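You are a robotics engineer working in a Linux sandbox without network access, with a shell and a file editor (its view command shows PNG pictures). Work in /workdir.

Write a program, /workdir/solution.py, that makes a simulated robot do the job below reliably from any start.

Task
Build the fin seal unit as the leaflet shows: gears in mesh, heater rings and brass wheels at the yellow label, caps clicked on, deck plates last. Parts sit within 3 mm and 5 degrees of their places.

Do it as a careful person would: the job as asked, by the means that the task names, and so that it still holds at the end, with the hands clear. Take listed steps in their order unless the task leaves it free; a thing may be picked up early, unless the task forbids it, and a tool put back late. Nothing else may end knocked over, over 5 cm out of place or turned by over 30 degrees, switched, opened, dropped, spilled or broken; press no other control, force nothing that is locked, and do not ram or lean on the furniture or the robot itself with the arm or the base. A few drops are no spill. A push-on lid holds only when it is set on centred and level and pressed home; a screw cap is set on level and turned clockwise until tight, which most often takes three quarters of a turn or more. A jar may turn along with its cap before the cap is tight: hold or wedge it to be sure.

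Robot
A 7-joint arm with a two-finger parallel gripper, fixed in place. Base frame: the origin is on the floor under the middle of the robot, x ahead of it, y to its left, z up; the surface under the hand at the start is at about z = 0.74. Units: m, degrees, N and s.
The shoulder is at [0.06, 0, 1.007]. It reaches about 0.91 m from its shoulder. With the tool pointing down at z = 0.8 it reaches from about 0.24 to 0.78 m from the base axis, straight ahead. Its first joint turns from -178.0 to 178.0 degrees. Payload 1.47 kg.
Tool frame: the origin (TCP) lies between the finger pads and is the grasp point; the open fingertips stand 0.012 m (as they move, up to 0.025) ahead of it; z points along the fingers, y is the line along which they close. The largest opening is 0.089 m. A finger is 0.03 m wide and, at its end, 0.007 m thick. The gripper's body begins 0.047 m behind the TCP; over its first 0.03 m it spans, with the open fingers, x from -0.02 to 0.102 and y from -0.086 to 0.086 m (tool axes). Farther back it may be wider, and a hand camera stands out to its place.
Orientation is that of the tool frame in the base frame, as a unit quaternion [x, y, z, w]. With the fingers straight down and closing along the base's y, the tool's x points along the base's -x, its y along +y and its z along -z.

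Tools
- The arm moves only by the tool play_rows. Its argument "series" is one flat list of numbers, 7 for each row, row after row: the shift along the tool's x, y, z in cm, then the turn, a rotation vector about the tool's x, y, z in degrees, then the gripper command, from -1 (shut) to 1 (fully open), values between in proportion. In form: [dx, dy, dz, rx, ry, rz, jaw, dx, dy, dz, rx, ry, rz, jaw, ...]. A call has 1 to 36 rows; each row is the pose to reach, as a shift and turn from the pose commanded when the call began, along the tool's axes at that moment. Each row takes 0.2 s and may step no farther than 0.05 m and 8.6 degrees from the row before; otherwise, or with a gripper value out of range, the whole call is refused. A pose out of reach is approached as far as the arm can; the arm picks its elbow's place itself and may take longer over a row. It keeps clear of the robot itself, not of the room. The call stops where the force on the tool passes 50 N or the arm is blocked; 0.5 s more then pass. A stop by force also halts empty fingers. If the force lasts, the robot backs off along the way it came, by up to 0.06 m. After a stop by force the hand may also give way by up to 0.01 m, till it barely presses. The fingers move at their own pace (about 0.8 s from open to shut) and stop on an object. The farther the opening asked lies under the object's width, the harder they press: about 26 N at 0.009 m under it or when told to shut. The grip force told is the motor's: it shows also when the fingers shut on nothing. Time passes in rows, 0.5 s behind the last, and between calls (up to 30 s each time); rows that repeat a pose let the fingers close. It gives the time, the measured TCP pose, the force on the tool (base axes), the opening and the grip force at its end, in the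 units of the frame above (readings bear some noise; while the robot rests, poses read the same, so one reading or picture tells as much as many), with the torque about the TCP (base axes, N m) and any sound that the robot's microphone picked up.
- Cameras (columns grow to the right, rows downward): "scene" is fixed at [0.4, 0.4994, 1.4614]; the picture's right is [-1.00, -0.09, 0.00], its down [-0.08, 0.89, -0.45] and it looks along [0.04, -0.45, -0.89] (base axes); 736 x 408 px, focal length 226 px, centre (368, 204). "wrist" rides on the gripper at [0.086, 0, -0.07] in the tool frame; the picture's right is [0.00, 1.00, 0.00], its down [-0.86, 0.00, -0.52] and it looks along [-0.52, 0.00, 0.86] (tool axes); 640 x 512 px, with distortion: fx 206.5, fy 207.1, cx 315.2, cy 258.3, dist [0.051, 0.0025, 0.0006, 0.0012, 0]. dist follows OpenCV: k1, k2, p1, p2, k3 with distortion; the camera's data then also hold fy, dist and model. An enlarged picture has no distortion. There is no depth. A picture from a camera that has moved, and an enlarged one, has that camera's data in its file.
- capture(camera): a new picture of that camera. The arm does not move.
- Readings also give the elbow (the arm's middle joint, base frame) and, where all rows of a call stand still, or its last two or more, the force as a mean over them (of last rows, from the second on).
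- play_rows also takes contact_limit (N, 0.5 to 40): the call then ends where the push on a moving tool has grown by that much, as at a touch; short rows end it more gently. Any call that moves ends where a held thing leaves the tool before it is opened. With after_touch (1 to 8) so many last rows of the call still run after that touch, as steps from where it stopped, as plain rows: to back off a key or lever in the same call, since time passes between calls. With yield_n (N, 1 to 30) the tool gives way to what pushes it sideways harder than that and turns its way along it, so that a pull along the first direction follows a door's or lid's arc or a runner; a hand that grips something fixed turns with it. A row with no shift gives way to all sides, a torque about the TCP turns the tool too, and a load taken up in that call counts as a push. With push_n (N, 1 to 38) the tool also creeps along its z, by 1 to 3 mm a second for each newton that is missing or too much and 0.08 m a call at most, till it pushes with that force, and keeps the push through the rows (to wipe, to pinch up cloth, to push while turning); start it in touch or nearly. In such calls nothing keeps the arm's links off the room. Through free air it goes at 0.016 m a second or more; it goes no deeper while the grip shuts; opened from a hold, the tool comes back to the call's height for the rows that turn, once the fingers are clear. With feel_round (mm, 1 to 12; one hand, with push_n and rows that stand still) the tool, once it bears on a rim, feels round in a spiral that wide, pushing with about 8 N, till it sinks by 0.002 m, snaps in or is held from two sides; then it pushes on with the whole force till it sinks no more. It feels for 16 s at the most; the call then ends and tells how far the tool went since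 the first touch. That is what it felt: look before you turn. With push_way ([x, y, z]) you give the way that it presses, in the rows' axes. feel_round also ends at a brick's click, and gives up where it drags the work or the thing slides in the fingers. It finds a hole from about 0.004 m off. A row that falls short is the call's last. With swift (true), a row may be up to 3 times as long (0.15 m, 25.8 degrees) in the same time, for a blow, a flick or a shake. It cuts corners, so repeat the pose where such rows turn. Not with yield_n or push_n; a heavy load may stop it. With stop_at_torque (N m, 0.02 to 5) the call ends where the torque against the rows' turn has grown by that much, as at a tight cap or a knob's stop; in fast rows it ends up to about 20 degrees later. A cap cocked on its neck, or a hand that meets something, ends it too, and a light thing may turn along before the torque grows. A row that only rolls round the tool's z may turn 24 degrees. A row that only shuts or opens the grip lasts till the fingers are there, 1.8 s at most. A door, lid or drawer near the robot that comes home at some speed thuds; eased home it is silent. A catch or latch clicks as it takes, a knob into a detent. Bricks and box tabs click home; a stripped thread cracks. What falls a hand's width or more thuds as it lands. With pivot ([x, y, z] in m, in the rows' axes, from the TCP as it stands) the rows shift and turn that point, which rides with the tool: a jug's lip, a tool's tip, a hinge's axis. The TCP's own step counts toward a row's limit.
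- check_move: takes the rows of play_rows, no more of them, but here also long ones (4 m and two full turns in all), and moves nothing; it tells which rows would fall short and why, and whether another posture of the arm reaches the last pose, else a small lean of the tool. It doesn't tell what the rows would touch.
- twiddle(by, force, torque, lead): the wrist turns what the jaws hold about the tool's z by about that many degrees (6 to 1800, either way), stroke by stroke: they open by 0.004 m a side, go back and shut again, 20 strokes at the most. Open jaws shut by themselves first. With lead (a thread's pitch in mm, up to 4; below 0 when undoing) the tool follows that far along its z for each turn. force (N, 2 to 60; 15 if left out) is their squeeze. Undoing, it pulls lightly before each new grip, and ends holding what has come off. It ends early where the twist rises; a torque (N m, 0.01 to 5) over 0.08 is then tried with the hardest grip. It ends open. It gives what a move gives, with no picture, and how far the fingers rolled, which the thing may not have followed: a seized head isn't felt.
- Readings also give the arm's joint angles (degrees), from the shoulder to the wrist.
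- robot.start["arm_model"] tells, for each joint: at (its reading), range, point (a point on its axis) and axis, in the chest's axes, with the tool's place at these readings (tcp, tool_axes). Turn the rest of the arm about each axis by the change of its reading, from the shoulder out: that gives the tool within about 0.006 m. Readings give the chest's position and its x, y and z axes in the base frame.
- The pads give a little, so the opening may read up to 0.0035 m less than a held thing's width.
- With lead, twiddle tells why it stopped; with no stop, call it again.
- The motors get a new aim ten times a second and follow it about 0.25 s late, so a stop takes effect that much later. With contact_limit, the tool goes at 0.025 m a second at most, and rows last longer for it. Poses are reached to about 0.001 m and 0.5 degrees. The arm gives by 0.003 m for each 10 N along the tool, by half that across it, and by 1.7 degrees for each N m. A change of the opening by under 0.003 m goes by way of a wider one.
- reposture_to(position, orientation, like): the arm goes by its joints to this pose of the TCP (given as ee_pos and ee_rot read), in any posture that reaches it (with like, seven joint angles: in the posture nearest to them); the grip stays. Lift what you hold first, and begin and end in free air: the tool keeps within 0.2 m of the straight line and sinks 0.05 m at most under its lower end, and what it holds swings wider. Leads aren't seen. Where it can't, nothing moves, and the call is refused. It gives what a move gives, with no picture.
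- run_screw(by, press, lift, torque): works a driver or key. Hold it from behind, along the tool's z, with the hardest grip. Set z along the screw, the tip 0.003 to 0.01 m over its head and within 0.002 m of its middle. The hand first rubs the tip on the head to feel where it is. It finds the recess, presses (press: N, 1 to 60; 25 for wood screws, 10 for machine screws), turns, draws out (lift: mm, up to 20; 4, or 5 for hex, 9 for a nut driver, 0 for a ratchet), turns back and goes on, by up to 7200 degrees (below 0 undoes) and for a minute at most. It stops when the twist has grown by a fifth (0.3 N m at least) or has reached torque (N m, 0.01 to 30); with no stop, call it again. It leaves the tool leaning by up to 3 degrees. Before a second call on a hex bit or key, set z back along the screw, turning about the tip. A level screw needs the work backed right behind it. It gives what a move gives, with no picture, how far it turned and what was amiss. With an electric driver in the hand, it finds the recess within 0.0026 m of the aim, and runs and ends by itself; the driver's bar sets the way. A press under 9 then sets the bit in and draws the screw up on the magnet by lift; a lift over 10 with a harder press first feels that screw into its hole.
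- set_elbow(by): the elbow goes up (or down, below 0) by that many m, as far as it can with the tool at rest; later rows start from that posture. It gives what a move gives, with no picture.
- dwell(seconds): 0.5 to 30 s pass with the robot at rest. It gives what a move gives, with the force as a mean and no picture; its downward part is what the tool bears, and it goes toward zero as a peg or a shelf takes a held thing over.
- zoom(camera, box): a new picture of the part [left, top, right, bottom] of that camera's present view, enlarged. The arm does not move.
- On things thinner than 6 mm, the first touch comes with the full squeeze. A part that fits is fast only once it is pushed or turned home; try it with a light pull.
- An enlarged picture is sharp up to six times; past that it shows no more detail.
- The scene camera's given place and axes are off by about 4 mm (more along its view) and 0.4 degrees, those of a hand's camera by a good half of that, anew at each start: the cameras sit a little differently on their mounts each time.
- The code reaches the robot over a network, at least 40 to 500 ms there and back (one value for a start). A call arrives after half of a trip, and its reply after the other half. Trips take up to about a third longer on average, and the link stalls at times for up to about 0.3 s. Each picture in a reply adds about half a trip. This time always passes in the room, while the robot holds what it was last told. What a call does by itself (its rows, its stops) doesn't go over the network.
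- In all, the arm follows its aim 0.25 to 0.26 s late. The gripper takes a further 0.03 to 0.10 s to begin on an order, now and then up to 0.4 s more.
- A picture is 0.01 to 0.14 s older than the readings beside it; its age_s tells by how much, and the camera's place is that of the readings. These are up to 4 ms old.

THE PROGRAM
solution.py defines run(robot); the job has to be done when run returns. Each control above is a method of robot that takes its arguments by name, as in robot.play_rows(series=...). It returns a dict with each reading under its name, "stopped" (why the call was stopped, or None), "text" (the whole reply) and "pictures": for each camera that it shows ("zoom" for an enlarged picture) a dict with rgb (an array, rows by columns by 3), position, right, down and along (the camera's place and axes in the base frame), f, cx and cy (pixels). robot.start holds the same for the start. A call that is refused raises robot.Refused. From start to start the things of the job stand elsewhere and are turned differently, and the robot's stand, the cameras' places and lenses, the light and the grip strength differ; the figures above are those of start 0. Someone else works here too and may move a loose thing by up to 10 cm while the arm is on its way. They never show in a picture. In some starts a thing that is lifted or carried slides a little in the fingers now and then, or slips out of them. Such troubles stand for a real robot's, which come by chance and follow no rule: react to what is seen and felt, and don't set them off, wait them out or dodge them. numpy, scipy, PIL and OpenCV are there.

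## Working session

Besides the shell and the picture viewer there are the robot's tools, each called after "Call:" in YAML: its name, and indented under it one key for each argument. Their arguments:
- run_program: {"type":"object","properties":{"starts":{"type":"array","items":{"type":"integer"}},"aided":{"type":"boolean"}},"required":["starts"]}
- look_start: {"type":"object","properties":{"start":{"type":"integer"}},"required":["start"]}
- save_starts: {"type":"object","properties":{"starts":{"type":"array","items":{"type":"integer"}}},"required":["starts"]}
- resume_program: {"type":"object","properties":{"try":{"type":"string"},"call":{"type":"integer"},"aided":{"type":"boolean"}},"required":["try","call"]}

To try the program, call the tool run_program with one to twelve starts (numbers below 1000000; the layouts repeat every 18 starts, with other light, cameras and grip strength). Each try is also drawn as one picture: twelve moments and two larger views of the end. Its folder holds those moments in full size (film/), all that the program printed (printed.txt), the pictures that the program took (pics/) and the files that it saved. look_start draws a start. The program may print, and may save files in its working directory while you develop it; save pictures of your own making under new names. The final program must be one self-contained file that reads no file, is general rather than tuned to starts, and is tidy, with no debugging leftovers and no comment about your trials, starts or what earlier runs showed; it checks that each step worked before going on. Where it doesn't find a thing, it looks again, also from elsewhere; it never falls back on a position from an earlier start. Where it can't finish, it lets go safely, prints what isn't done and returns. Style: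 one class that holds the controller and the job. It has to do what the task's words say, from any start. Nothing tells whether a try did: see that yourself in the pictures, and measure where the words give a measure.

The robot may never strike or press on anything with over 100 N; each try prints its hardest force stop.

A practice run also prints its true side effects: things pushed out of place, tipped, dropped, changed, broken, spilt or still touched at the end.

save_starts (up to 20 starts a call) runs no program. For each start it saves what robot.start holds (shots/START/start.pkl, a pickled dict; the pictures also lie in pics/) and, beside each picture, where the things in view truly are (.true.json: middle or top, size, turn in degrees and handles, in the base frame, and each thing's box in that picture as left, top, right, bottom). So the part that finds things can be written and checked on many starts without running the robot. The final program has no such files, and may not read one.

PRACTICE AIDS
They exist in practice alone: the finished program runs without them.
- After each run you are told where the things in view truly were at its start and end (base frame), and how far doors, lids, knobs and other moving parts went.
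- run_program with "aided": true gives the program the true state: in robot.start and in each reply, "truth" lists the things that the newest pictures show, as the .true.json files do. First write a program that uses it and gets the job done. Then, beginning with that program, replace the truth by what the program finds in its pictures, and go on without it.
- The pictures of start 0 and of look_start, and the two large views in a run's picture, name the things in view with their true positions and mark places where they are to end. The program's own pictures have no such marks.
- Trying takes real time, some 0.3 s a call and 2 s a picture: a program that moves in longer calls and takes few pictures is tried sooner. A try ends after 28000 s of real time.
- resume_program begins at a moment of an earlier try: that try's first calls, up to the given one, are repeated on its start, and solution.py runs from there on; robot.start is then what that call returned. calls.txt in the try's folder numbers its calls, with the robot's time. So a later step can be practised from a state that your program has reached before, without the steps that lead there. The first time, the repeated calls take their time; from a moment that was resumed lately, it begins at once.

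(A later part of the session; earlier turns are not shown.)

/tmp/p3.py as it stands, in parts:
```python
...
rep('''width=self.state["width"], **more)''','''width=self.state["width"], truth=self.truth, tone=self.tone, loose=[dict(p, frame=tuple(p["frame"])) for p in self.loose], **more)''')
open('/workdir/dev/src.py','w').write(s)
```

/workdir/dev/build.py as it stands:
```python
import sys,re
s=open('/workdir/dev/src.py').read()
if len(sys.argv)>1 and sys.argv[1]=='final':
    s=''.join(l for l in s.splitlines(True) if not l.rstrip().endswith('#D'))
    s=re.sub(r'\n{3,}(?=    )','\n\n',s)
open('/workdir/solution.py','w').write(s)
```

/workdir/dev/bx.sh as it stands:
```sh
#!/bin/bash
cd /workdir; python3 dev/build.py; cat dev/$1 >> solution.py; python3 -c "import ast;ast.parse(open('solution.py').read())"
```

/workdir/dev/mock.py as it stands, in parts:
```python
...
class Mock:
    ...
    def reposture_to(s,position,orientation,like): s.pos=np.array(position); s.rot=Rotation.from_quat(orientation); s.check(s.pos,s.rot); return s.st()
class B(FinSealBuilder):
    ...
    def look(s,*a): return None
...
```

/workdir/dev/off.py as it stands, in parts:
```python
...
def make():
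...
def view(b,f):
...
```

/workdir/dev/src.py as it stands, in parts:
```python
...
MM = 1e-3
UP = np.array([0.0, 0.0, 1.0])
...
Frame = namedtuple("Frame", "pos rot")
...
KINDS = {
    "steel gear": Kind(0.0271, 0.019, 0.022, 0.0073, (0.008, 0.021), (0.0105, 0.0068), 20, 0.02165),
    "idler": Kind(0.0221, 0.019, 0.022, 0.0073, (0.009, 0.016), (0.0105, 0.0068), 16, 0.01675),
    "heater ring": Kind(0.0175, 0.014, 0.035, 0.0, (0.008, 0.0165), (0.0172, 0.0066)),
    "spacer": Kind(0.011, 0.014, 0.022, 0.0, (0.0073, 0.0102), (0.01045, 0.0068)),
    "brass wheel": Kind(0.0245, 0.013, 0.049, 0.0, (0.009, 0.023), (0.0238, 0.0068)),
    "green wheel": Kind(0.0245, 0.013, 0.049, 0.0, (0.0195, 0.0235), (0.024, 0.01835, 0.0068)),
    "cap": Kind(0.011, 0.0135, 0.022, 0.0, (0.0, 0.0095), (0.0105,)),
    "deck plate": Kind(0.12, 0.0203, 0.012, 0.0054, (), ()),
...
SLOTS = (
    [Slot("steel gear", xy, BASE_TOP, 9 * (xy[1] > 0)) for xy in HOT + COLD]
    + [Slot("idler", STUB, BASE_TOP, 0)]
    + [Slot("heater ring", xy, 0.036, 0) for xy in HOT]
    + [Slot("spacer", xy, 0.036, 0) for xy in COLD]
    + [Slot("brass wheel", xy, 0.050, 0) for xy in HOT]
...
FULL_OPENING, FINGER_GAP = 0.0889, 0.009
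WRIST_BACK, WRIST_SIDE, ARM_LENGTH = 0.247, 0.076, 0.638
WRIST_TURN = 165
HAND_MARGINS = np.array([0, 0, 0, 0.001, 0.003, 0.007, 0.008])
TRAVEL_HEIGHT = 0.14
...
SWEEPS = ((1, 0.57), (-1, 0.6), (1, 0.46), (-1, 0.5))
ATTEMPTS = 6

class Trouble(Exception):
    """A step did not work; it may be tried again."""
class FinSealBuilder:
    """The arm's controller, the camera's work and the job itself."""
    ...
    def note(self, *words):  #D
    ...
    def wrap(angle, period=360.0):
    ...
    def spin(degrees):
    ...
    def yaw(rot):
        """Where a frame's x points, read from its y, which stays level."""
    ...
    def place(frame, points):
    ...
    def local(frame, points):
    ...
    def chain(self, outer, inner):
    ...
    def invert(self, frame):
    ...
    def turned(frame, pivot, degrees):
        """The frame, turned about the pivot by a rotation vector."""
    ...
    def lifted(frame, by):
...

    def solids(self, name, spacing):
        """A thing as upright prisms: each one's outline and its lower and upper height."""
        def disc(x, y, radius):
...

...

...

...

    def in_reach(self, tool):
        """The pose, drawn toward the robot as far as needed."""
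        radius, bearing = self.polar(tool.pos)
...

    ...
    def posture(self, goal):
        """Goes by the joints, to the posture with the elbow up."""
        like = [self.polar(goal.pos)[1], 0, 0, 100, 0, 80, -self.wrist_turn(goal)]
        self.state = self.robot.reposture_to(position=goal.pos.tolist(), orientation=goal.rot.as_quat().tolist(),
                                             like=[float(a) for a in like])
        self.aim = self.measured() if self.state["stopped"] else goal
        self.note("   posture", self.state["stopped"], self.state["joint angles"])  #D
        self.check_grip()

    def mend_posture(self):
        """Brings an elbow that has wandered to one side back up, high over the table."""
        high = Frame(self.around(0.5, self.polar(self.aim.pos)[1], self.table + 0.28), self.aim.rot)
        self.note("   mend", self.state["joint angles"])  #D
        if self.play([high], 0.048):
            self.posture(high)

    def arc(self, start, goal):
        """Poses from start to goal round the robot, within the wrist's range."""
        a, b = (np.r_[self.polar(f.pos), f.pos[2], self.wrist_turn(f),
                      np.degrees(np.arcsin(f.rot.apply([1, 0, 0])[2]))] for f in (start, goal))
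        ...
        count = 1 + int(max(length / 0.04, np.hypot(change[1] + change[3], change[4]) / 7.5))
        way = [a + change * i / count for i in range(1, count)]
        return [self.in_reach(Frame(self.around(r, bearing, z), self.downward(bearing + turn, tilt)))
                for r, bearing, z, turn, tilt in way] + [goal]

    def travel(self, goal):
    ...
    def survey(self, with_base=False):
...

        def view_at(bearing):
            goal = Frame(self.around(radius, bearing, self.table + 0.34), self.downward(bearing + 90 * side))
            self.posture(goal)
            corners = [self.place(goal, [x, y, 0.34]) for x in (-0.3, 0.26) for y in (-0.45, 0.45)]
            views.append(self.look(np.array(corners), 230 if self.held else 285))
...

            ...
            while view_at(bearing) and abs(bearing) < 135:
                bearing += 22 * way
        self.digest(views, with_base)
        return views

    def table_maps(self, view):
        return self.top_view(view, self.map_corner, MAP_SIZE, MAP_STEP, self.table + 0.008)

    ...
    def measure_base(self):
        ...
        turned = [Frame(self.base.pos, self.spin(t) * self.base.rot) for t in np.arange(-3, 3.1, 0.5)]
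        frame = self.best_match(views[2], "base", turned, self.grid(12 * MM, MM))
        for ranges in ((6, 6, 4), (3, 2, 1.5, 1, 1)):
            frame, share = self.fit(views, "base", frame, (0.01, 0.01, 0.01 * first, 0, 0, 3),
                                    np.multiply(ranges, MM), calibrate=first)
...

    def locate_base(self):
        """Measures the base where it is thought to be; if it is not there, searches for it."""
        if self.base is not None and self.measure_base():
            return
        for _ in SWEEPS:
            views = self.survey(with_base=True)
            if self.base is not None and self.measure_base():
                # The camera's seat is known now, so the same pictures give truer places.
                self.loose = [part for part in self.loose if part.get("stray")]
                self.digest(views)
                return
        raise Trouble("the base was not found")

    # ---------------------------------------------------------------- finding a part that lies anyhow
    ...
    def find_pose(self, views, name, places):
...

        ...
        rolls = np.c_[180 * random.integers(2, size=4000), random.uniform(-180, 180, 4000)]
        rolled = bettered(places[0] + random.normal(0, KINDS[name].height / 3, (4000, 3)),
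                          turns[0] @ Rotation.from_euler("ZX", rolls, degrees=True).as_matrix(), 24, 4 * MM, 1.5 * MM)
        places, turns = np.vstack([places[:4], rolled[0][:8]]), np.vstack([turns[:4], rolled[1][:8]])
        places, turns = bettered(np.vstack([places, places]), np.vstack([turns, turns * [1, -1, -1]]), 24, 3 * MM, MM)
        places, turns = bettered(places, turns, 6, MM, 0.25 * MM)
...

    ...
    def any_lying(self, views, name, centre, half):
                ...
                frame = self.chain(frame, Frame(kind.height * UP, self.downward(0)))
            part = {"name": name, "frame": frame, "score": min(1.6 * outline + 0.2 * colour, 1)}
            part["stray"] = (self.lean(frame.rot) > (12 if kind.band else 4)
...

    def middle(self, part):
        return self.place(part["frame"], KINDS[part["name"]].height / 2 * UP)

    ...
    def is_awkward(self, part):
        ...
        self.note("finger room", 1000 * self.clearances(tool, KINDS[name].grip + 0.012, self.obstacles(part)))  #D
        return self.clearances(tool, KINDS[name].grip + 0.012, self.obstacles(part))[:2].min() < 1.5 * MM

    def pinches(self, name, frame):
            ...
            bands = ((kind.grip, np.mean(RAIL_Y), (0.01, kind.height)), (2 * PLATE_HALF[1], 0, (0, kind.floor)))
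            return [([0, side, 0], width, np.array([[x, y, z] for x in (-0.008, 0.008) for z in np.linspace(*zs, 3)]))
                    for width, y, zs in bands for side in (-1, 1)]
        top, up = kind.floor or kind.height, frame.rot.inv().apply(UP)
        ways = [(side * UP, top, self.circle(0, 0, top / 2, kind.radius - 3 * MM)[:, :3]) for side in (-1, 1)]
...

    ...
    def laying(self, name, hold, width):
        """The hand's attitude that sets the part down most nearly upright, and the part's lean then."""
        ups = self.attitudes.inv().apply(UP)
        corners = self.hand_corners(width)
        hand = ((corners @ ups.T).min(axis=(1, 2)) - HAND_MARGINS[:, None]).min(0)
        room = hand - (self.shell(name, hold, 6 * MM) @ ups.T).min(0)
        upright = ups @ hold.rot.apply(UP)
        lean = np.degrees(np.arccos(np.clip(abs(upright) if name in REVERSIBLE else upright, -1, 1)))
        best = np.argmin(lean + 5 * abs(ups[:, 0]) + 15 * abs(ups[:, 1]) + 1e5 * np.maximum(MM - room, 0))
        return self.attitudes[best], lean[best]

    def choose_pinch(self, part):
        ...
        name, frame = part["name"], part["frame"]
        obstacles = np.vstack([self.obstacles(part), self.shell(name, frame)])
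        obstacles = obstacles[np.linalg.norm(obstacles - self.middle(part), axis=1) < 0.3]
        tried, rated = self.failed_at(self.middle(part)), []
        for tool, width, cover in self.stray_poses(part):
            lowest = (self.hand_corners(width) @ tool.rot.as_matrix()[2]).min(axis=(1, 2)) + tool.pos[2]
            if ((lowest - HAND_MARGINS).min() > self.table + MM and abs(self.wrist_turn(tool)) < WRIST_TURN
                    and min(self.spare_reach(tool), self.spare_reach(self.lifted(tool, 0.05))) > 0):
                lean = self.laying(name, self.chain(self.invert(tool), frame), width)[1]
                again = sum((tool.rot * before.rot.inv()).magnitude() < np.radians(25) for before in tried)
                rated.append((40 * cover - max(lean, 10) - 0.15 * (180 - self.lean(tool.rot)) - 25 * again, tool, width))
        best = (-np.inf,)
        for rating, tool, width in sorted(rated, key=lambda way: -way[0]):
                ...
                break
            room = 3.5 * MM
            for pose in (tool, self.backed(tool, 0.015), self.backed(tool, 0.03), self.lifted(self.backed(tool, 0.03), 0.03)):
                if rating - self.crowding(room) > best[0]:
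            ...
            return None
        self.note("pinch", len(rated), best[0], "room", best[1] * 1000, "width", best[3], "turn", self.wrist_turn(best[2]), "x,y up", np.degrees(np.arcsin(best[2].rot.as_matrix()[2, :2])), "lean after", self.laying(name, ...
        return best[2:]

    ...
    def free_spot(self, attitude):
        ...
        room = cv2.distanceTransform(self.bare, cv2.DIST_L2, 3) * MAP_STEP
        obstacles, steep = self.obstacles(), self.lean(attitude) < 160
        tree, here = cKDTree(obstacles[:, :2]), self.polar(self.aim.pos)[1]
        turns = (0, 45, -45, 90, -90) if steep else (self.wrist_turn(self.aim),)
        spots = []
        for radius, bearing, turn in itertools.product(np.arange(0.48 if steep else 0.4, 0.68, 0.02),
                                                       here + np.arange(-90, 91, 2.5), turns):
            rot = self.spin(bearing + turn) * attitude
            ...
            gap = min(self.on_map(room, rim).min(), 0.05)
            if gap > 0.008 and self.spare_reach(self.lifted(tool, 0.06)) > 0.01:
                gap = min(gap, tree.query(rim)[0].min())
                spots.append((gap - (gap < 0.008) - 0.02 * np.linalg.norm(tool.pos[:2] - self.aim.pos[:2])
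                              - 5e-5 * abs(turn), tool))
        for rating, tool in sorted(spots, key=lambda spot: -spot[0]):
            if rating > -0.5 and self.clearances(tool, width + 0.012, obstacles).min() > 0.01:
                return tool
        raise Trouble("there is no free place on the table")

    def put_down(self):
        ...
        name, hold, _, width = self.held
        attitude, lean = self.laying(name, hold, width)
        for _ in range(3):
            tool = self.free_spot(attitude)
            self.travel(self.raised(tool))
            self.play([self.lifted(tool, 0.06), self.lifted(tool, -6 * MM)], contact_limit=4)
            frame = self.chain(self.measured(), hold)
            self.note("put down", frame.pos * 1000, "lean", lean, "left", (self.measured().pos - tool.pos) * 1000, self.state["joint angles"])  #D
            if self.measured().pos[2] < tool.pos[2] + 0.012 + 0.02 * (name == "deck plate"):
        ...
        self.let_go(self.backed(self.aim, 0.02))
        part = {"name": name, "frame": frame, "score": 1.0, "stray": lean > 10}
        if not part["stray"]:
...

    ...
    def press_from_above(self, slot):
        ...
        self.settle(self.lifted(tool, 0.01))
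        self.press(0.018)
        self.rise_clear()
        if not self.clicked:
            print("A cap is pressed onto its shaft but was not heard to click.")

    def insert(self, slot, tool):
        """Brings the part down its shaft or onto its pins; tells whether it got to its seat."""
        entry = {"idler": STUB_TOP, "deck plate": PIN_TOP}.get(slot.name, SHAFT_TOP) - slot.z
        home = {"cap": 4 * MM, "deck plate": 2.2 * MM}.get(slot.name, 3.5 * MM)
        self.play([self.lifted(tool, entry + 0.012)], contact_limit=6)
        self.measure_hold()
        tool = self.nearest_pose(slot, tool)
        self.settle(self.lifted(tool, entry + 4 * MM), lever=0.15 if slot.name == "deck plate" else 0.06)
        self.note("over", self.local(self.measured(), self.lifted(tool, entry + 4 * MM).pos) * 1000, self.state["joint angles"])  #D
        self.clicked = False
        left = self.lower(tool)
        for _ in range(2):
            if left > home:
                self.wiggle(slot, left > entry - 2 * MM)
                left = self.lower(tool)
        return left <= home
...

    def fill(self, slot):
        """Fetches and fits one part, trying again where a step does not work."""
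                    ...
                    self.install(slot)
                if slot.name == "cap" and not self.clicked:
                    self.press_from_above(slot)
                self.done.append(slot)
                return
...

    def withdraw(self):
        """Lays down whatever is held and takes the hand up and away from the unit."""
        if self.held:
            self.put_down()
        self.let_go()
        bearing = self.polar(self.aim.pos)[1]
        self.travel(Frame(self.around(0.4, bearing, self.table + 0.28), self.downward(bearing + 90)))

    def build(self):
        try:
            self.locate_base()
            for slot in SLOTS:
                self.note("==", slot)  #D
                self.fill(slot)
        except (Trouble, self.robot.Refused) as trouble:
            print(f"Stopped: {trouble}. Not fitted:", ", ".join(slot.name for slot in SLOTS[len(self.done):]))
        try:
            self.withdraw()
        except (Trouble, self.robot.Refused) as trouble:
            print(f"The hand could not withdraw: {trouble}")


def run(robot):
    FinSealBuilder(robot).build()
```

```bash
cd /workdir && cat > /tmp/h.py <<'EOF'
s=open('/workdir/dev/src.py').read()
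def rep(a,b,n=1):
    global s
    assert s.count(a)==n,(s.count(a),a)
    s=s.replace(a,b)
def done(): open('/workdir/dev/src.py','w').write(s)
EOF
cat /tmp/h.py - > /tmp/p3.py <<'EOF'
rep('(0.0, 0.0095), (0.0105,)),','(0.0, 0.0095), (0.01025,)),')
rep('''WRIST_BACK, WRIST_SIDE, ARM_LENGTH = 0.247, 0.076, 0.638
''','''WRIST_BACK, WRIST_SIDE, ARM_LENGTH = 0.247, 0.076, 0.638
UPPER_ARM, FOREARM, FOREARM_KINK = 0.297, 0.351, 12.7
''')
rep('ATTEMPTS = 6','ATTEMPTS = 10')
rep('''    def in_reach(self, tool):
''','''    def is_easy(self, tool):
        """Whether the arm takes this pose, and one above it, with the wrist well short of straight."""
        if min(self.spare_reach(tool), self.spare_reach(self.lifted(tool, 0.06))) < 0:
            return False
        wrist, span = self.place(tool, -WRIST_BACK * UP), ARM_LENGTH - self.spare_reach(tool)
        radius, bearing = self.polar(wrist)
        pitch = np.arctan2(self.shoulder[2] - wrist[2], radius - WRIST_SIDE) + np.arccos(
            min((span ** 2 + FOREARM ** 2 - UPPER_ARM ** 2) / (2 * span * FOREARM), 1))
        forearm = Rotation.from_euler("ZY", [bearing, np.degrees(pitch) + FOREARM_KINK], degrees=True)
        _, aside, up = forearm.inv().apply(tool.rot.apply(UP))
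        return 0.4 * abs(aside) - up > 0.33 and abs(self.wrist_turn(tool)) < WRIST_TURN

    def in_reach(self, tool):
''')
rep('''        """Goes by the joints, to the posture with the elbow up."""
        like = [self.polar(goal.pos)[1], 0, 0, 100, 0, 80, -self.wrist_turn(goal)]
        self.state = self.robot.reposture_to(position=goal.pos.tolist(), orientation=goal.rot.as_quat().tolist(),
                                             like=[float(a) for a in like])
''','''        """Goes by the joints, to the posture with the elbow up; tells whether there was a way."""
        like = [self.polar(goal.pos)[1], 0, 0, 100, 0, 80, -self.wrist_turn(goal)]
        try:
            self.state = self.robot.reposture_to(position=goal.pos.tolist(), orientation=goal.rot.as_quat().tolist(),
                                                 like=[float(a) for a in like])
        except self.robot.Refused:
            self.note("   posture refused", goal.pos * 1000, self.state["joint angles"])  #D
            return False
''')
rep('''        self.note("   posture", self.state["stopped"], self.state["joint angles"])  #D
        self.check_grip()
''','''        self.note("   posture", self.state["stopped"], self.state["joint angles"])  #D
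        self.check_grip()
        return not self.state["stopped"]
''')
rep('''        high = Frame(self.around(0.5, self.polar(self.aim.pos)[1], self.table + 0.28), self.aim.rot)
        self.note("   mend", self.state["joint angles"])  #D
        if self.play([high], 0.048):
            self.posture(high)
''','''        bearing, turn = self.polar(self.aim.pos)[1], self.wrist_turn(self.aim)
        self.note("   mend", self.state["joint angles"])  #D
        for height, share in ((0.28, 1), (0.34, 0.5), (0.4, 0)):
            high = Frame(self.around(0.5, bearing, self.table + height), self.downward(bearing + share * turn))
            self.play([high], 0.048)
            if self.aim.pos[2] > self.table + 0.2 and self.posture(high):
                return
''')
rep('''        """Poses from start to goal round the robot, within the wrist's range."""
''','''        """Poses from start to goal round the robot, within the wrist's range and steeply leaning only at the ends."""
''')
rep('''        way = [a + change * i / count for i in range(1, count)]
''','''        way = [a + change * i / count for i in range(1, count)]
        for pose in way:
            pose[4] = min(pose[4], max(0, *(end[4] - 3 * abs(pose[3] - end[3]) / 4 for end in (a, b))))
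''')
rep('''            self.posture(goal)
            corners =''','''            if not self.posture(goal):
                return False
            corners =''')
rep('''                bearing += 22 * way
        self.digest(views, with_base)
''','''                bearing += 22 * way
        if len(views) < 2:
            self.mend_posture()
            raise Trouble("the sweep was cut short")
        self.digest(views, with_base)
''')
rep('''        frame = self.best_match(views[2], "base", turned, self.grid(12 * MM, MM))
        for ranges in ((6, 6, 4), (3, 2, 1.5, 1, 1)):
''','''        matches = [self.best_match(view, "base", turned, self.grid(14 * MM, MM)) for view in views]
        # A camera that sits a little aside on its mount sees the base off by the same shift from every side.
        terms = np.vstack([np.c_[np.eye(2), view["axes"][:2, :2].T * -first] for view in views])
        x, y, *aside = np.linalg.lstsq(terms, np.ravel([match.pos[:2] for match in matches]), rcond=None)[0]
        self.mount[3:5] += aside
        frame = self.flat((x, y), np.median([self.wrap(self.yaw(match.rot) - self.yaw(self.base.rot))
                                             for match in matches]) + self.yaw(self.base.rot))
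        for ranges in ((5, 4, 3), (3, 2, 1.5, 1, 1)):
''')
rep('''        if self.base is not None and self.measure_base():
            return
        for _ in SWEEPS:
            views = self.survey(with_base=True)
            if self.base is not None and self.measure_base():
                # The camera's seat is known now, so the same pictures give truer places.
                self.loose = [part for part in self.loose if part.get("stray")]
                self.digest(views)
                return
        raise Trouble("the base was not found")
''','''        if self.base is not None and self.measure_base():
            return
        views = self.survey(with_base=True)
        if self.base is None or not self.measure_base():
            raise Trouble("the base was not found")
        # The camera's seat is known now, so the same pictures give truer places.
        self.loose = [part for part in self.loose if part.get("stray")]
        self.digest(views)
''')
rep('''        rolled = bettered(places[0] + random.normal(0, KINDS[name].height / 3, (4000, 3)),
                          turns[0] @ Rotation.from_euler("ZX", rolls, degrees=True).as_matrix(), 24, 4 * MM, 1.5 * MM)
        places, turns = np.vstack([places[:4], rolled[0][:8]]), np.vstack([turns[:4], rolled[1][:8]])
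''','''        near = places[0] + random.normal(0, KINDS[name].height / 3, (4000, 3))
        rolled = bettered(near, turns[0] @ Rotation.from_euler("ZX", rolls, degrees=True).as_matrix(),
                          24, 4 * MM, 1.5 * MM)
        yaws = np.degrees(np.arctan2(turns[0, 1, 0], turns[0, 0, 0])) + rolls[:1000, 0] + rolls[:1000, 1] / 40
        level = bettered(near[:1000] * [1, 1, 0] + (self.table + half) * UP, self.spin(yaws[:, None]).as_matrix(),
                         6, 3 * MM, 1.5 * MM)
        places, turns = (np.vstack([a[:4], b[:7], c[:3]]) for a, b, c in zip((places, turns), rolled, level))
''')
rep('''            part = {"name": name, "frame": frame, "score": min(''','''            part = {"name": name, "frame": self.squared(name, frame), "score": min(''')
rep('''    def middle(self, part):
''','''    def squared(self, name, frame):
        """A round part on the table lies on a face or squarely on its side: the frame, set right to that."""
        lean, axis = self.lean(frame.rot), np.cross(UP, frame.rot.apply(UP))
        off, lowest = self.wrap(lean, 90), self.shell(name, frame)[:, 2].min()
        if not KINDS[name].band or lean < 45 or abs(off) > 10 or lowest > self.table + 3 * MM:
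            return frame
        return self.turned(frame, self.place(frame, KINDS[name].height / 2 * UP), -off * axis / np.linalg.norm(axis))

    def middle(self, part):
''')
rep('''        return self.clearances(tool, KINDS[name].grip + 0.012, self.obstacles(part))[:2].min() < 1.5 * MM
''','''        room = self.clearances(tool, KINDS[name].grip + 0.012, self.obstacles(part))
        return room[:2].min() < 1.5 * MM or room.min() < -MM
''')
rep('''            return [([0, side, 0], width, np.array([[x, y, z] for x in (-0.008, 0.008) for z in np.linspace(*zs, 3)]))
                    for width, y, zs in bands for side in (-1, 1)]
''','''            ways = [([0, side, 0], width, [[x, y, z] for x in (-0.008, 0.008) for z in np.linspace(*zs, 3)])
                    for width, y, zs in bands for side in (-1, 1)]
            ways += [(side * UP, kind.floor, [[x, y, kind.floor / 2] for x in (-0.008, 0.008) for y in (-0.024, -0.02)])
                     for side in (-1, 1)]
            return [(closing, width, np.add(points, [x, 0, 0])) for closing, width, points in ways for x in (0, -0.025, 0.025)]
''')
rep('''        """The hand's attitude that sets the part down most nearly upright, and the part's lean then."""
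        ups = self.attitudes.inv().apply(UP)
''','''        """The hand's best attitude for setting the part down, how far from ideal that is and the gap left under it.

        A part rights itself from a moderate lean; failing that, it is best stood squarely on its side.
        """
        kind, ups = KINDS[name], self.attitudes.inv().apply(UP)
''')
rep('''        room = hand - (self.shell(name, hold, 6 * MM) @ ups.T).min(0)
''','''        gap = np.maximum((self.shell(name, hold, 6 * MM) @ ups.T).min(0) - hand + MM, 0)
''')
rep('''        best = np.argmin(lean + 5 * abs(ups[:, 0]) + 15 * abs(ups[:, 1]) + 1e5 * np.maximum(MM - room, 0))
        return self.attitudes[best], lean[best]
''','''        tipping = np.degrees(np.arctan2(min(kind.radius, 0.025), kind.floor or kind.height / 2))
        miss = np.where(lean < tipping - 10, lean, 90 + 4 * abs(lean - 90)) + 6 * gap / MM + 1000 * (gap > 6 * MM)
        best = np.argmin(miss + 5 * abs(ups[:, 0]) + 15 * abs(ups[:, 1]))
        return self.attitudes[best], miss[best], gap[best]
''')
rep('''            if ((lowest - HAND_MARGINS).min() > self.table + MM and abs(self.wrist_turn(tool)) < WRIST_TURN
                    and min(self.spare_reach(tool), self.spare_reach(self.lifted(tool, 0.05))) > 0):
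                lean = self.laying(name, self.chain(self.invert(tool), frame), width)[1]
                again = sum((tool.rot * before.rot.inv()).magnitude() < np.radians(25) for before in tried)
                rated.append((40 * cover - max(lean, 10) - 0.15 * (180 - self.lean(tool.rot)) - 25 * again, tool, width))
''','''            if (lowest - HAND_MARGINS).min() > self.table + MM and self.is_easy(tool):
                miss = self.laying(name, self.chain(self.invert(tool), frame), width)[1]
                again = sum((tool.rot * before.rot.inv()).magnitude() < np.radians(25) for before in tried)
                off_middle = np.linalg.norm(self.local(tool, self.middle(part))[0]) * (name == "deck plate")
                rated.append((40 * cover - np.clip(miss, 10, 200) - 0.15 * (180 - self.lean(tool.rot)) - 25 * again
                              - 300 * off_middle, tool, width))
''')
rep('''            room = 3.5 * MM
            for pose in''','''            room = min(3.5 * MM, self.wrist_room(tool, everything))
            for pose in''')
rep('''        obstacles = np.vstack([self.obstacles(part), self.shell(name, frame)])
        obstacles = obstacles[np.linalg.norm(obstacles - self.middle(part), axis=1) < 0.3]
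''','''        everything = np.vstack([self.obstacles(part), self.shell(name, frame)])
        obstacles = everything[np.linalg.norm(everything - self.middle(part), axis=1) < 0.3]
''')
rep('''    def solids(self, name, spacing):
''','''    def wrist_room(self, tool, obstacles):
        return np.linalg.norm(obstacles - self.place(tool, -WRIST_BACK * UP), axis=1).min() - 0.1

    def solids(self, name, spacing):
''')
rep('''"lean after", self.laying(name, self.chain(self.invert(best[2]), frame), best[3])[1])''','''"miss, gap", np.multiply(self.laying(name, self.chain(self.invert(best[2]), frame), best[3])[1:], [1, 1000]))''')
rep('''        obstacles, steep = self.obstacles(), self.lean(attitude) < 160
''','''        obstacles, steep = self.obstacles(), self.lean(attitude) < 172
''')
rep('''        turns = (0, 45, -45, 90, -90) if steep else (self.wrist_turn(self.aim),)
''','''        turns = (0, 50, -50, 90, -90, 130, -130) if steep else (np.clip(self.wrist_turn(self.aim), -160, 160),)
''')
rep('''np.arange(0.48 if steep else 0.4, 0.68, 0.02),
                                                       here + np.arange(-90, 91, 2.5), turns):''','''np.arange(0.42, 0.7, 0.02), here + np.arange(-90, 91, 3), turns):''')
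rep('''            if gap > 0.008 and self.spare_reach(self.lifted(tool, 0.06)) > 0.01:
                gap = min(gap, tree.query(rim)[0].min())
                spots.append((gap - (gap < 0.008) - 0.02 * np.linalg.norm(tool.pos[:2] - self.aim.pos[:2])
                              - 5e-5 * abs(turn), tool))
        for rating, tool in sorted(spots, key=lambda spot: -spot[0]):
            if rating > -0.5 and self.clearances(tool, width + 0.012, obstacles).min() > 0.01:
                return tool
''','''            gap = min(gap, tree.query(rim)[0].min()) if gap > 0.008 else 0
            if gap > 0.008:
                spots.append((gap - 0.02 * np.linalg.norm(tool.pos[:2] - self.aim.pos[:2])
                              - 3e-5 * abs(turn - self.wrist_turn(self.aim)), tool))
        for _, tool in sorted(spots, key=lambda spot: -spot[0]):
            if self.is_easy(tool) and self.is_easy(self.lifted(tool, 0.04)) and min(
                    self.wrist_room(tool, obstacles), *self.clearances(tool, width + 0.012, obstacles)) > 0.01:
                return tool
''')
rep('''        attitude, lean = self.laying(name, hold, width)
        for _ in range(3):
            tool = self.free_spot(attitude)
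            self.travel(self.raised(tool))
            self.play([self.lifted(tool, 0.06), self.lifted(tool, -6 * MM)], contact_limit=4)
''','''        attitude, miss, gap = self.laying(name, hold, width)
        for _ in range(3):
            tool = self.lifted(self.free_spot(attitude), gap)
            self.travel(self.raised(tool))
            self.play([self.lifted(tool, 0.06), self.lifted(tool, 0 if gap else -6 * MM)], contact_limit=4)
''')
rep('''"lean", lean, "left",''','''"lean", self.lean(frame.rot), "gap", gap * 1000, "left",''')
rep('''"stray": lean > 10}''','''"stray": miss > 10}''')
rep('''        self.press(0.018)
        self.rise_clear()
        if not self.clicked:
            print("A cap is pressed onto its shaft but was not heard to click.")
''','''        self.press(0.018)
        self.rise_clear()

    def try_cap(self, slot):
        """Tries a cap with a light pull. One that is not fast comes off, to be set on anew."""
        seat, grip, obstacles = self.seat(slot), KINDS["cap"].grip, self.obstacles(slot)
        tool = max((self.leaned(self.grasp("cap", seat, heading), seat.pos) for heading in range(0, 360, 10)),
                   key=lambda tool: self.rate(tool, grip + FINGER_GAP, obstacles))
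        self.reach_in({"name": "cap", "frame": seat}, tool, grip + FINGER_GAP)
        self.close_on({"name": "cap", "frame": seat}, tool, grip)
        start, load = self.aim, self.state["wrist_force"][2]
        for height in np.arange(1.5, 8, 1.5) * MM:
            self.play([self.lifted(start, height)])
            self.note("  pull", self.local(self.base, self.measured().pos) * 1000, self.state["wrist_force"])  #D
            if self.state["wrist_force"][2] < load - 3:
                self.play([start])
                self.let_go()
                return
        raise Trouble("the cap did not click on")
''')
rep('''                if slot.name == "cap" and not self.clicked:
                    self.press_from_above(slot)
''','''                for step in (self.press_from_above, self.try_cap):
                    if slot.name == "cap" and not self.clicked:
                        step(slot)
''')
rep('''    def withdraw(self):
        """Lays down whatever is held and takes the hand up and away from the unit."""
        if self.held:
            self.put_down()
        self.let_go()
        bearing = self.polar(self.aim.pos)[1]
        self.travel(Frame(self.around(0.4, bearing, self.table + 0.28), self.downward(bearing + 90)))

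    def build(self):
        try:
            self.locate_base()
            for slot in SLOTS:
                self.note("==", slot)  #D
                self.fill(slot)
        except (Trouble, self.robot.Refused) as trouble:
            print(f"Stopped: {trouble}. Not fitted:", ", ".join(slot.name for slot in SLOTS[len(self.done):]))
        try:
            self.withdraw()
        except (Trouble, self.robot.Refused) as trouble:
            print(f"The hand could not withdraw: {trouble}")
''','''    def withdraw(self, attempt):
        """Lays down whatever is held and takes the hand up and away from the unit."""
        if attempt:
            self.mend_posture()
        if self.held:
            self.put_down()
        self.let_go()
        bearing = self.polar(self.aim.pos)[1]
        self.travel(Frame(self.around(0.4, bearing, self.table + 0.28), self.downward(bearing + 90)))

    def persist(self, step, attempts=ATTEMPTS):
        """Tries a step again while it does not work; tells whether it worked in the end."""
        for attempt in range(attempts):
            try:
                step(attempt)
                return True
            except (Trouble, self.robot.Refused) as trouble:
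                print(f"Attempt {attempt + 1}: {trouble}.")
                self.note("TROUBLE", trouble)  #D
        return False

    def build(self):
        if self.persist(lambda _: self.locate_base(), len(SWEEPS)):
            while len(self.done) < len(SLOTS) and self.persist(self.fit_next):
                pass
        if not self.persist(self.withdraw, 3):
            print("The hand could not withdraw.")
        missing = [slot.name for slot in SLOTS[len(self.done):]]
        print("Not fitted: " + ", ".join(missing) if missing else "The fin seal unit is built.")
''')
a=s.index('    def fill(self, slot):'); b=s.index('    def withdraw(self')
s=s[:a]+'''    def fit_next(self, attempt):
        """Fetches and fits the next part in the leaflet's order."""
        slot = SLOTS[len(self.done)]
        self.note("==", slot, attempt)  #D
        if attempt:
            self.recover(slot.name)
        else:
            self.clicked = False
        if not self.has_landed(slot):
            self.fetch(slot.name)
            self.install(slot)
        for step in (self.press_from_above, self.try_cap):
            if slot.name == "cap" and not self.clicked:
                step(slot)
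        self.done.append(slot)

'''+s[b:]
done()
EOF
python3 /tmp/p3.py && cat > dev/e19.py <<'EOF'
from off import *
b=make()
for r in sorted(glob.glob('runs/'+sys.argv[1])):
    fs=sorted(glob.glob(f'{r}/v*_measure_base.pkl'))[:5]
    if len(fs)<5: continue
    views=[view(b,f) for f in fs]; it=iter(views)
    b.look=lambda *a:next(it); b.travel=lambda g:None; b.log=io.StringIO()
    t=time.time(); b.measure_base()
    old=[l for l in open(r+'/log.txt') if 'calibrated' in l][0]
    print(r[5:],'%.1fs'%(time.time()-t),b.log.getvalue().strip()[20:],'| old',old.split('calibrated')[1][:32])
EOF
python3 dev/e19.py '01[68]*'
```

```text
016_start54 4.1s .826 [611.32 105.91 739.32] -268.556 [ 0.04  0.26 -0.09] [-1.55  2.12  3.53] | old  0.826 [611.32 105.91 739.32] -2
016_start55 3.4s .812 [600.02 -50.23 738.82] -89.807 [-0.05 -0.02 -0.07] [1.84 1.06 3.12] | old  0.812 [600.02 -50.23 738.81] -8
016_start56 3.6s .852 [ 673.02 -122.44  739.17] -98.888 [-0.03 -0.08 -0.19] [ 0.34 -2.23 -4.62] | old  0.851 [ 673.02 -122.44  739.17]
016_start57 4.1s .774 [589.04 305.86 739.91] -235.204 [ 0.17  0.03 -0.25] [ 3.28 -0.14 -1.35] | old  0.775 [589.04 305.86 739.93] -2
016_start58 3.4s .848 [ 614.02 -200.21  739.48] -90.212 [ 0.08 -0.1   0.08] [-2.07  2.36 -2.49] | old  0.848 [ 614.02 -200.21  739.48]
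016_start59 3.8s .856 [525.19 428.07 739.08] -53.057 [ 0.27 -0.36  0.75] [-1.12 -0.05  0.48] | old  0.857 [525.19 428.07 739.08] -5
016_start60 4.3s .848 [671.82 -29.63 738.79] -73.874 [-0.   -0.07 -0.18] [ 1.56 -1.   -4.66] | old  0.849 [671.82 -29.63 738.79] -7
016_start61 4.3s .742 [445.62 459.77 737.89] -224.156 [ 0.08  0.4  -0.48] [-0.26 -2.14  1.61] | old  0.743 [445.62 459.77 737.89] -2
016_start62 4.2s .877 [647.92 -34.73 739.62] -88.845 [ 0.1  -0.01  0.06] [-0.27 -0.7   1.9 ] | old  0.877 [647.92 -34.73 739.62] -8
016_start63 4.2s .817 [729.16 -55.49 738.67] -98.552 [0.25 0.26 0.02] [ 0.07 -0.94  3.44] | old  0.817 [729.16 -55.49 738.67] -9
016_start64 3.8s .85 [639.04 -11.27 739.  ] 82.367 [ 0.25 -0.07  0.69] [-0.13 -2.49  0.73] | old  0.85 [639.04 -11.27 739.01] 82.
016_start65 3.5s .815 [ 621.26 -108.81  738.68] -92.745 [-0.08  0.08 -0.3 ] [-0.7   0.94 -3.69] | old  0.814 [ 621.26 -108.81  738.68]
018_start1012 3.7s .819 [ 614.7  -200.25  737.57] -90.666 [ 0.02  0.01 -0.26] [-1.27  0.4   3.81] | old  0.82 [ 614.7  -200.25  737.57] 
018_start1014 4.4s .714 [672.05 -30.32 739.21] -73.754 [0.1  0.01 0.14] [ 0.39  1.06 -2.61] | old  0.716 [672.05 -30.32 739.21] -7
018_start1015 4.2s .829 [445.63 459.67 739.52] -223.984 [-0.02  0.09 -0.33] [2.15 3.75 4.5 ] | old  0.378 [446.89 462.65 734.82] -2
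018_start1016 4.1s .779 [647.88 -35.49 739.26] -88.569 [ 0.27 -0.25  0.22] [ 0.14  0.74 -5.6 ] | old  0.781 [647.88 -35.49 739.26] -8
018_start1017 3.9s .836 [729.47 -55.01 739.2 ] -98.183 [ 0.09 -0.04 -0.16] [-1.21  1.1   0.91] | old  0.836 [729.47 -55.01 739.2 ] -9
```

```bash
cd /workdir && python3 - <<'EOF'
import pickle,sys; sys.path.insert(0,'dev')
d=pickle.load(open('runs/018_start1016/v141_is_seated.pkl','rb'))
open('dev/exp_pull.py','w').write(f'''

def run(robot):
    import types
    start = dict(robot.start)
    start.setdefault("arm_model", {{"point": [[0.06, 0, 0]] * 2}})
    start["pictures"] = {{"wrist": dict(rgb=np.full((512, 640, 3), 100, np.uint8), f=206.5, cx=315.2, cy=258.3, dist=[0.051])}}
    robot.start = start
    b = FinSealBuilder(robot)
    b.base = Frame(np.array({d['base'][0].tolist()}), Rotation.from_quat({d['base'][1].as_quat().tolist()}))
    b.table, b.mount, b.done = {d['table']}, np.array({d['mount'].tolist()}), SLOTS[:13]
    b.opening = 0.0
    b.rise_clear()
    try:
        b.try_cap(SLOTS[13])
    except Trouble as t:
        print(t)
    b.rise_clear()
    b.look(b.span("cap", b.seat(SLOTS[13]), 0.04))
    print(open("log.txt").read())
''')
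EOF
dev/bx.sh exp_pull.py; cat dev/mock.py | head -70
```

```text
from off import *
class Refused(Exception): pass
class Mock:
    Refused=Refused
    def __init__(s):
        s.start=pickle.load(open('/workdir/shots/0/start.pkl','rb')); s.pos=np.array(s.start['ee_pos']); s.rot=Rotation.from_quat(s.start['ee_rot']); s.w=0.088; s.worst={}; s.n=0
    def st(s): return dict(s.start,ee_pos=s.pos.tolist(),ee_rot=s.rot.as_quat().tolist(),width=s.w,stopped=None,heard='snap')
    def check(s,p,r):
        b=s.b; f=Frame(p,r); who=b.what
        for k,v in (('reach',b.spare_reach(f)*1000),('leaf',b.clearances(f,b.opening or s.w,b.leaflet).min()*1000),('turn',165-abs(b.wrist_turn(f))),('rmin',b.polar(p)[0]*1000)):
            if v<s.worst.get(k,(1e9,))[0]: s.worst[k]=(round(v,1),who)
    def play_rows(s,series,**o):
        rows=np.reshape(series,(-1,7)); assert len(rows)<=36; pp,pr=s.pos,s.rot; s.n+=1
        for r in rows:
            p=s.pos+s.rot.apply(r[:3]/100); q=s.rot*Rotation.from_rotvec(r[3:6],degrees=True)
            assert np.linalg.norm(p-pp)<=0.05 and np.degrees((q*pr.inv()).magnitude())<=8.6 and -1<=r[6]<=1,r
            s.check(p,q); pp,pr=p,q
        s.pos,s.rot=pp,pr; s.w=max((r[6]+1)/2*FULL_OPENING,KINDS[s.b.what].grip); return s.st()
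    def reposture_to(s,position,orientation,like): s.pos=np.array(position); s.rot=Rotation.from_quat(orientation); s.check(s.pos,s.rot); return s.st()
class B(FinSealBuilder):
    what='cap'
    def look(s,*a): return None
    def survey(s,with_base=False):
        if s.base is None:
            d=s.d; s.base=Frame(*d['base']); s.loose=[dict(name=n,frame=Frame(*f),score=max(sc,.7)) for n,f,sc in d['loose']]; s.leaflet=d['leaflet']; s.bare=d['bare'].astype(np.uint8); s.tabletop=s.tabletop+1
        else: s.loose.append(dict(name=s.what,frame=s.flat([.5,.45]),score=.9))
    def best_match(s,v,n,frames,sh): return frames[len(frames)//2]
    def fit(s,v,n,frame,*a,**k): s.mount=np.ones(6); return frame,0.9
    def measure(s,v,n,f): return f,(1.2 if n=='cap' else 0.9)
    def digest(s,*a): s.loose=[dict(name=n,frame=Frame(*f),score=max(sc,.7)) for n,f,sc in s.d['loose']]
    def suspects(s,*a): return []
    def sight(s,frame,half,*a): return [dict(p) for p in s.loose if np.linalg.norm(p['frame'].pos-frame.pos)<half]
    def fill(s,slot): s.what=slot.name; super().fill(slot)
for k in (map(int,sys.argv[1].split(',')) if len(sys.argv)>1 else range(18)):
    os.chdir('/tmp'); m=Mock(); b=B(m); m.b=b; b.d=pickle.load(open(f'/workdir/pics/lay{k:02d}.pkl','rb')); b.log=io.StringIO(); t=time.time(); b.build()
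    L=b.log.getvalue().splitlines(); open(f'/tmp/mock{k}.txt','w').write('\n'.join(L))
    g=[float(l.split('rating')[1].split()[0]) for l in L if 'grasp way' in l]; p=[float(l.split('rating')[1].split()[0]) for l in L if 'place rating' in l]
    print(k,len(b.done),'grasp',np.round(sorted(set(g))[:2],1),'place',np.round(sorted(set(p))[:2],1),'pd',sum('put down' in l for l in L),m.worst,round(time.time()-t))
```

Call:
resume_program:
  try: "018_start1016"
  call: 526
  aided: true

```text
start 1016: the program ran to its end; ended at 1034 s after 7 calls; force stops 1, the hardest at 50 N; side effects: none; picture: runs/019_start1016/film.png
truly, at the start (base frame, m): fin seal base middle [0.648, -0.035, 0.783], turned -89.0 degrees; steel gear middle [0.453, 0.129, 0.749], turned 8.0 degrees; plain spacer middle [0.582, 0.291, 0.747], turned 147.0 degrees; green pulling wheel middle [0.456, -0.272, 0.746], turned -100.0 degrees; steel gear middle [0.473, 0.335, 0.749], turned 124.0 degrees; plain spacer middle [0.781, 0.221, 0.747], turned 60.0 degrees; green pulling wheel middle [0.542, -0.273, 0.746], turned 173.0 degrees; steel gear middle [0.653, 0.161, 0.749], turned -88.0 degrees; heater ring middle [0.486, -0.466, 0.747], turned -29.0 degrees; brass sealing wheel middle [0.466, -0.392, 0.746], turned 132.0 degrees; steel gear middle [0.573, 0.147, 0.749], turned -175.0 degrees; heater ring middle [0.571, -0.482, 0.747], turned -67.0 degrees; brass sealing wheel middle [0.66, -0.335, 0.746], turned 97.0 degrees; nylon idler gear middle [0.724, 0.171, 0.749], turned 95.0 degrees; deck plate middle [0.44, -0.051, 0.75], turned -100.0 degrees; deck plate middle [0.537, -0.044, 0.75], turned -90.0 degrees
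truly, at the end (base frame, m): fin seal base middle [0.643, -0.024, 0.783], turned -92.0 degrees; steel gear middle [0.669, 0.02, 0.766], turned -44.0 degrees; plain spacer middle [0.582, 0.291, 0.747], turned 147.0 degrees; green pulling wheel middle [0.456, -0.272, 0.746], turned -100.0 degrees; steel gear middle [0.616, -0.068, 0.766], turned 35.0 degrees; plain spacer middle [0.781, 0.221, 0.747], turned 60.0 degrees; green pulling wheel middle [0.542, -0.273, 0.746], turned 173.0 degrees; steel gear middle [0.666, -0.069, 0.766], turned -64.0 degrees; heater ring middle [0.486, -0.466, 0.747], turned -29.0 degrees; brass sealing wheel middle [0.464, -0.412, 0.746], turned 134.0 degrees; steel gear middle [0.62, 0.022, 0.766], turned 32.0 degrees; heater ring middle [0.659, -0.242, 0.747], turned -29.0 degrees; brass sealing wheel middle [0.66, -0.335, 0.746], turned 97.0 degrees; nylon idler gear middle [0.668, -0.025, 0.766], turned 63.0 degrees; deck plate middle [0.44, -0.051, 0.75], turned -100.0 degrees; deck plate middle [0.537, -0.044, 0.75], turned -90.0 degrees
the fingers met something beside the cap
[1031s p0]    stopped: stopped in row 2: the force on the tool changed by as much as was asked; the commanded pose now lies on the row's line, as far along as the tool got heard None F [-0.2, 0.5, 0.2] [624.3 -82.  837.4] [-4.3, 27.4, -4.5, 102.4, 2.5, 50.2, -30.1]
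[1031s p0] at stray [ 0.04 -0.98  6.97] [-4.3, 27.4, -4.5, 102.4, 2.5, 50.2, -30.1]
```

```bash
cd /workdir/dev && sed -i 's/    def fill(s,slot): s.what=slot.name; super().fill(slot)/    def fit_next(s,a): s.what=SLOTS[len(s.done)].name; super().fit_next(a)/; s/    def look(s,\*a): return None/    def look(s,*a): return {"axes":np.eye(3)*0}/' mock.py && timeout 560 python3 mock.py 0,1,3,7,9,11 2>&1 | tail -20
```

```text
The fin seal unit is built.
0 19 grasp [-0.3 -0.1] place [4.5 4.5] pd 1 {'reach': (np.float64(10.9), 'idler'), 'leaf': (np.float64(23.6), 'cap'), 'turn': (np.float64(13.2), 'steel gear'), 'rmin': (np.float64(333.1), 'deck plate')} 34
The fin seal unit is built.
1 19 grasp [-0.9 -0.4] place [4.3 4.5] pd 1 {'reach': (np.float64(0.2), 'cap'), 'leaf': (np.float64(9.8), 'cap'), 'turn': (np.float64(5.8), 'green wheel'), 'rmin': (np.float64(309.7), 'deck plate')} 34
The fin seal unit is built.
3 19 grasp [-0.5 -0.1] place [4.4 4.5] pd 3 {'reach': (np.float64(0.1), 'cap'), 'leaf': (np.float64(37.4), 'cap'), 'turn': (np.float64(4.0), 'cap'), 'rmin': (np.float64(375.0), 'deck plate')} 39
The fin seal unit is built.
7 19 grasp [7.7 7.8] place [4.3 4.4] pd 0 {'reach': (np.float64(0.6), 'cap'), 'leaf': (np.float64(46.7), 'brass wheel'), 'turn': (np.float64(0.1), 'green wheel'), 'rmin': (np.float64(317.3), 'deck plate')} 25
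The fin seal unit is built.
9 19 grasp [-0.5 -0.3] place [4.3 4.4] pd 4 {'reach': (np.float64(0.1), 'heater ring'), 'leaf': (np.float64(992.0), 'cap'), 'turn': (np.float64(4.2), 'cap'), 'rmin': (np.float64(400.0), 'deck plate')} 31
The fin seal unit is built.
11 19 grasp [0.  0.2] place [4.3 4.4] pd 2 {'reach': (np.float64(1.9), 'cap'), 'leaf': (np.float64(18.6), 'cap'), 'turn': (np.float64(5.0), 'green wheel'), 'rmin': (np.float64(335.3), 'steel gear')} 27
```

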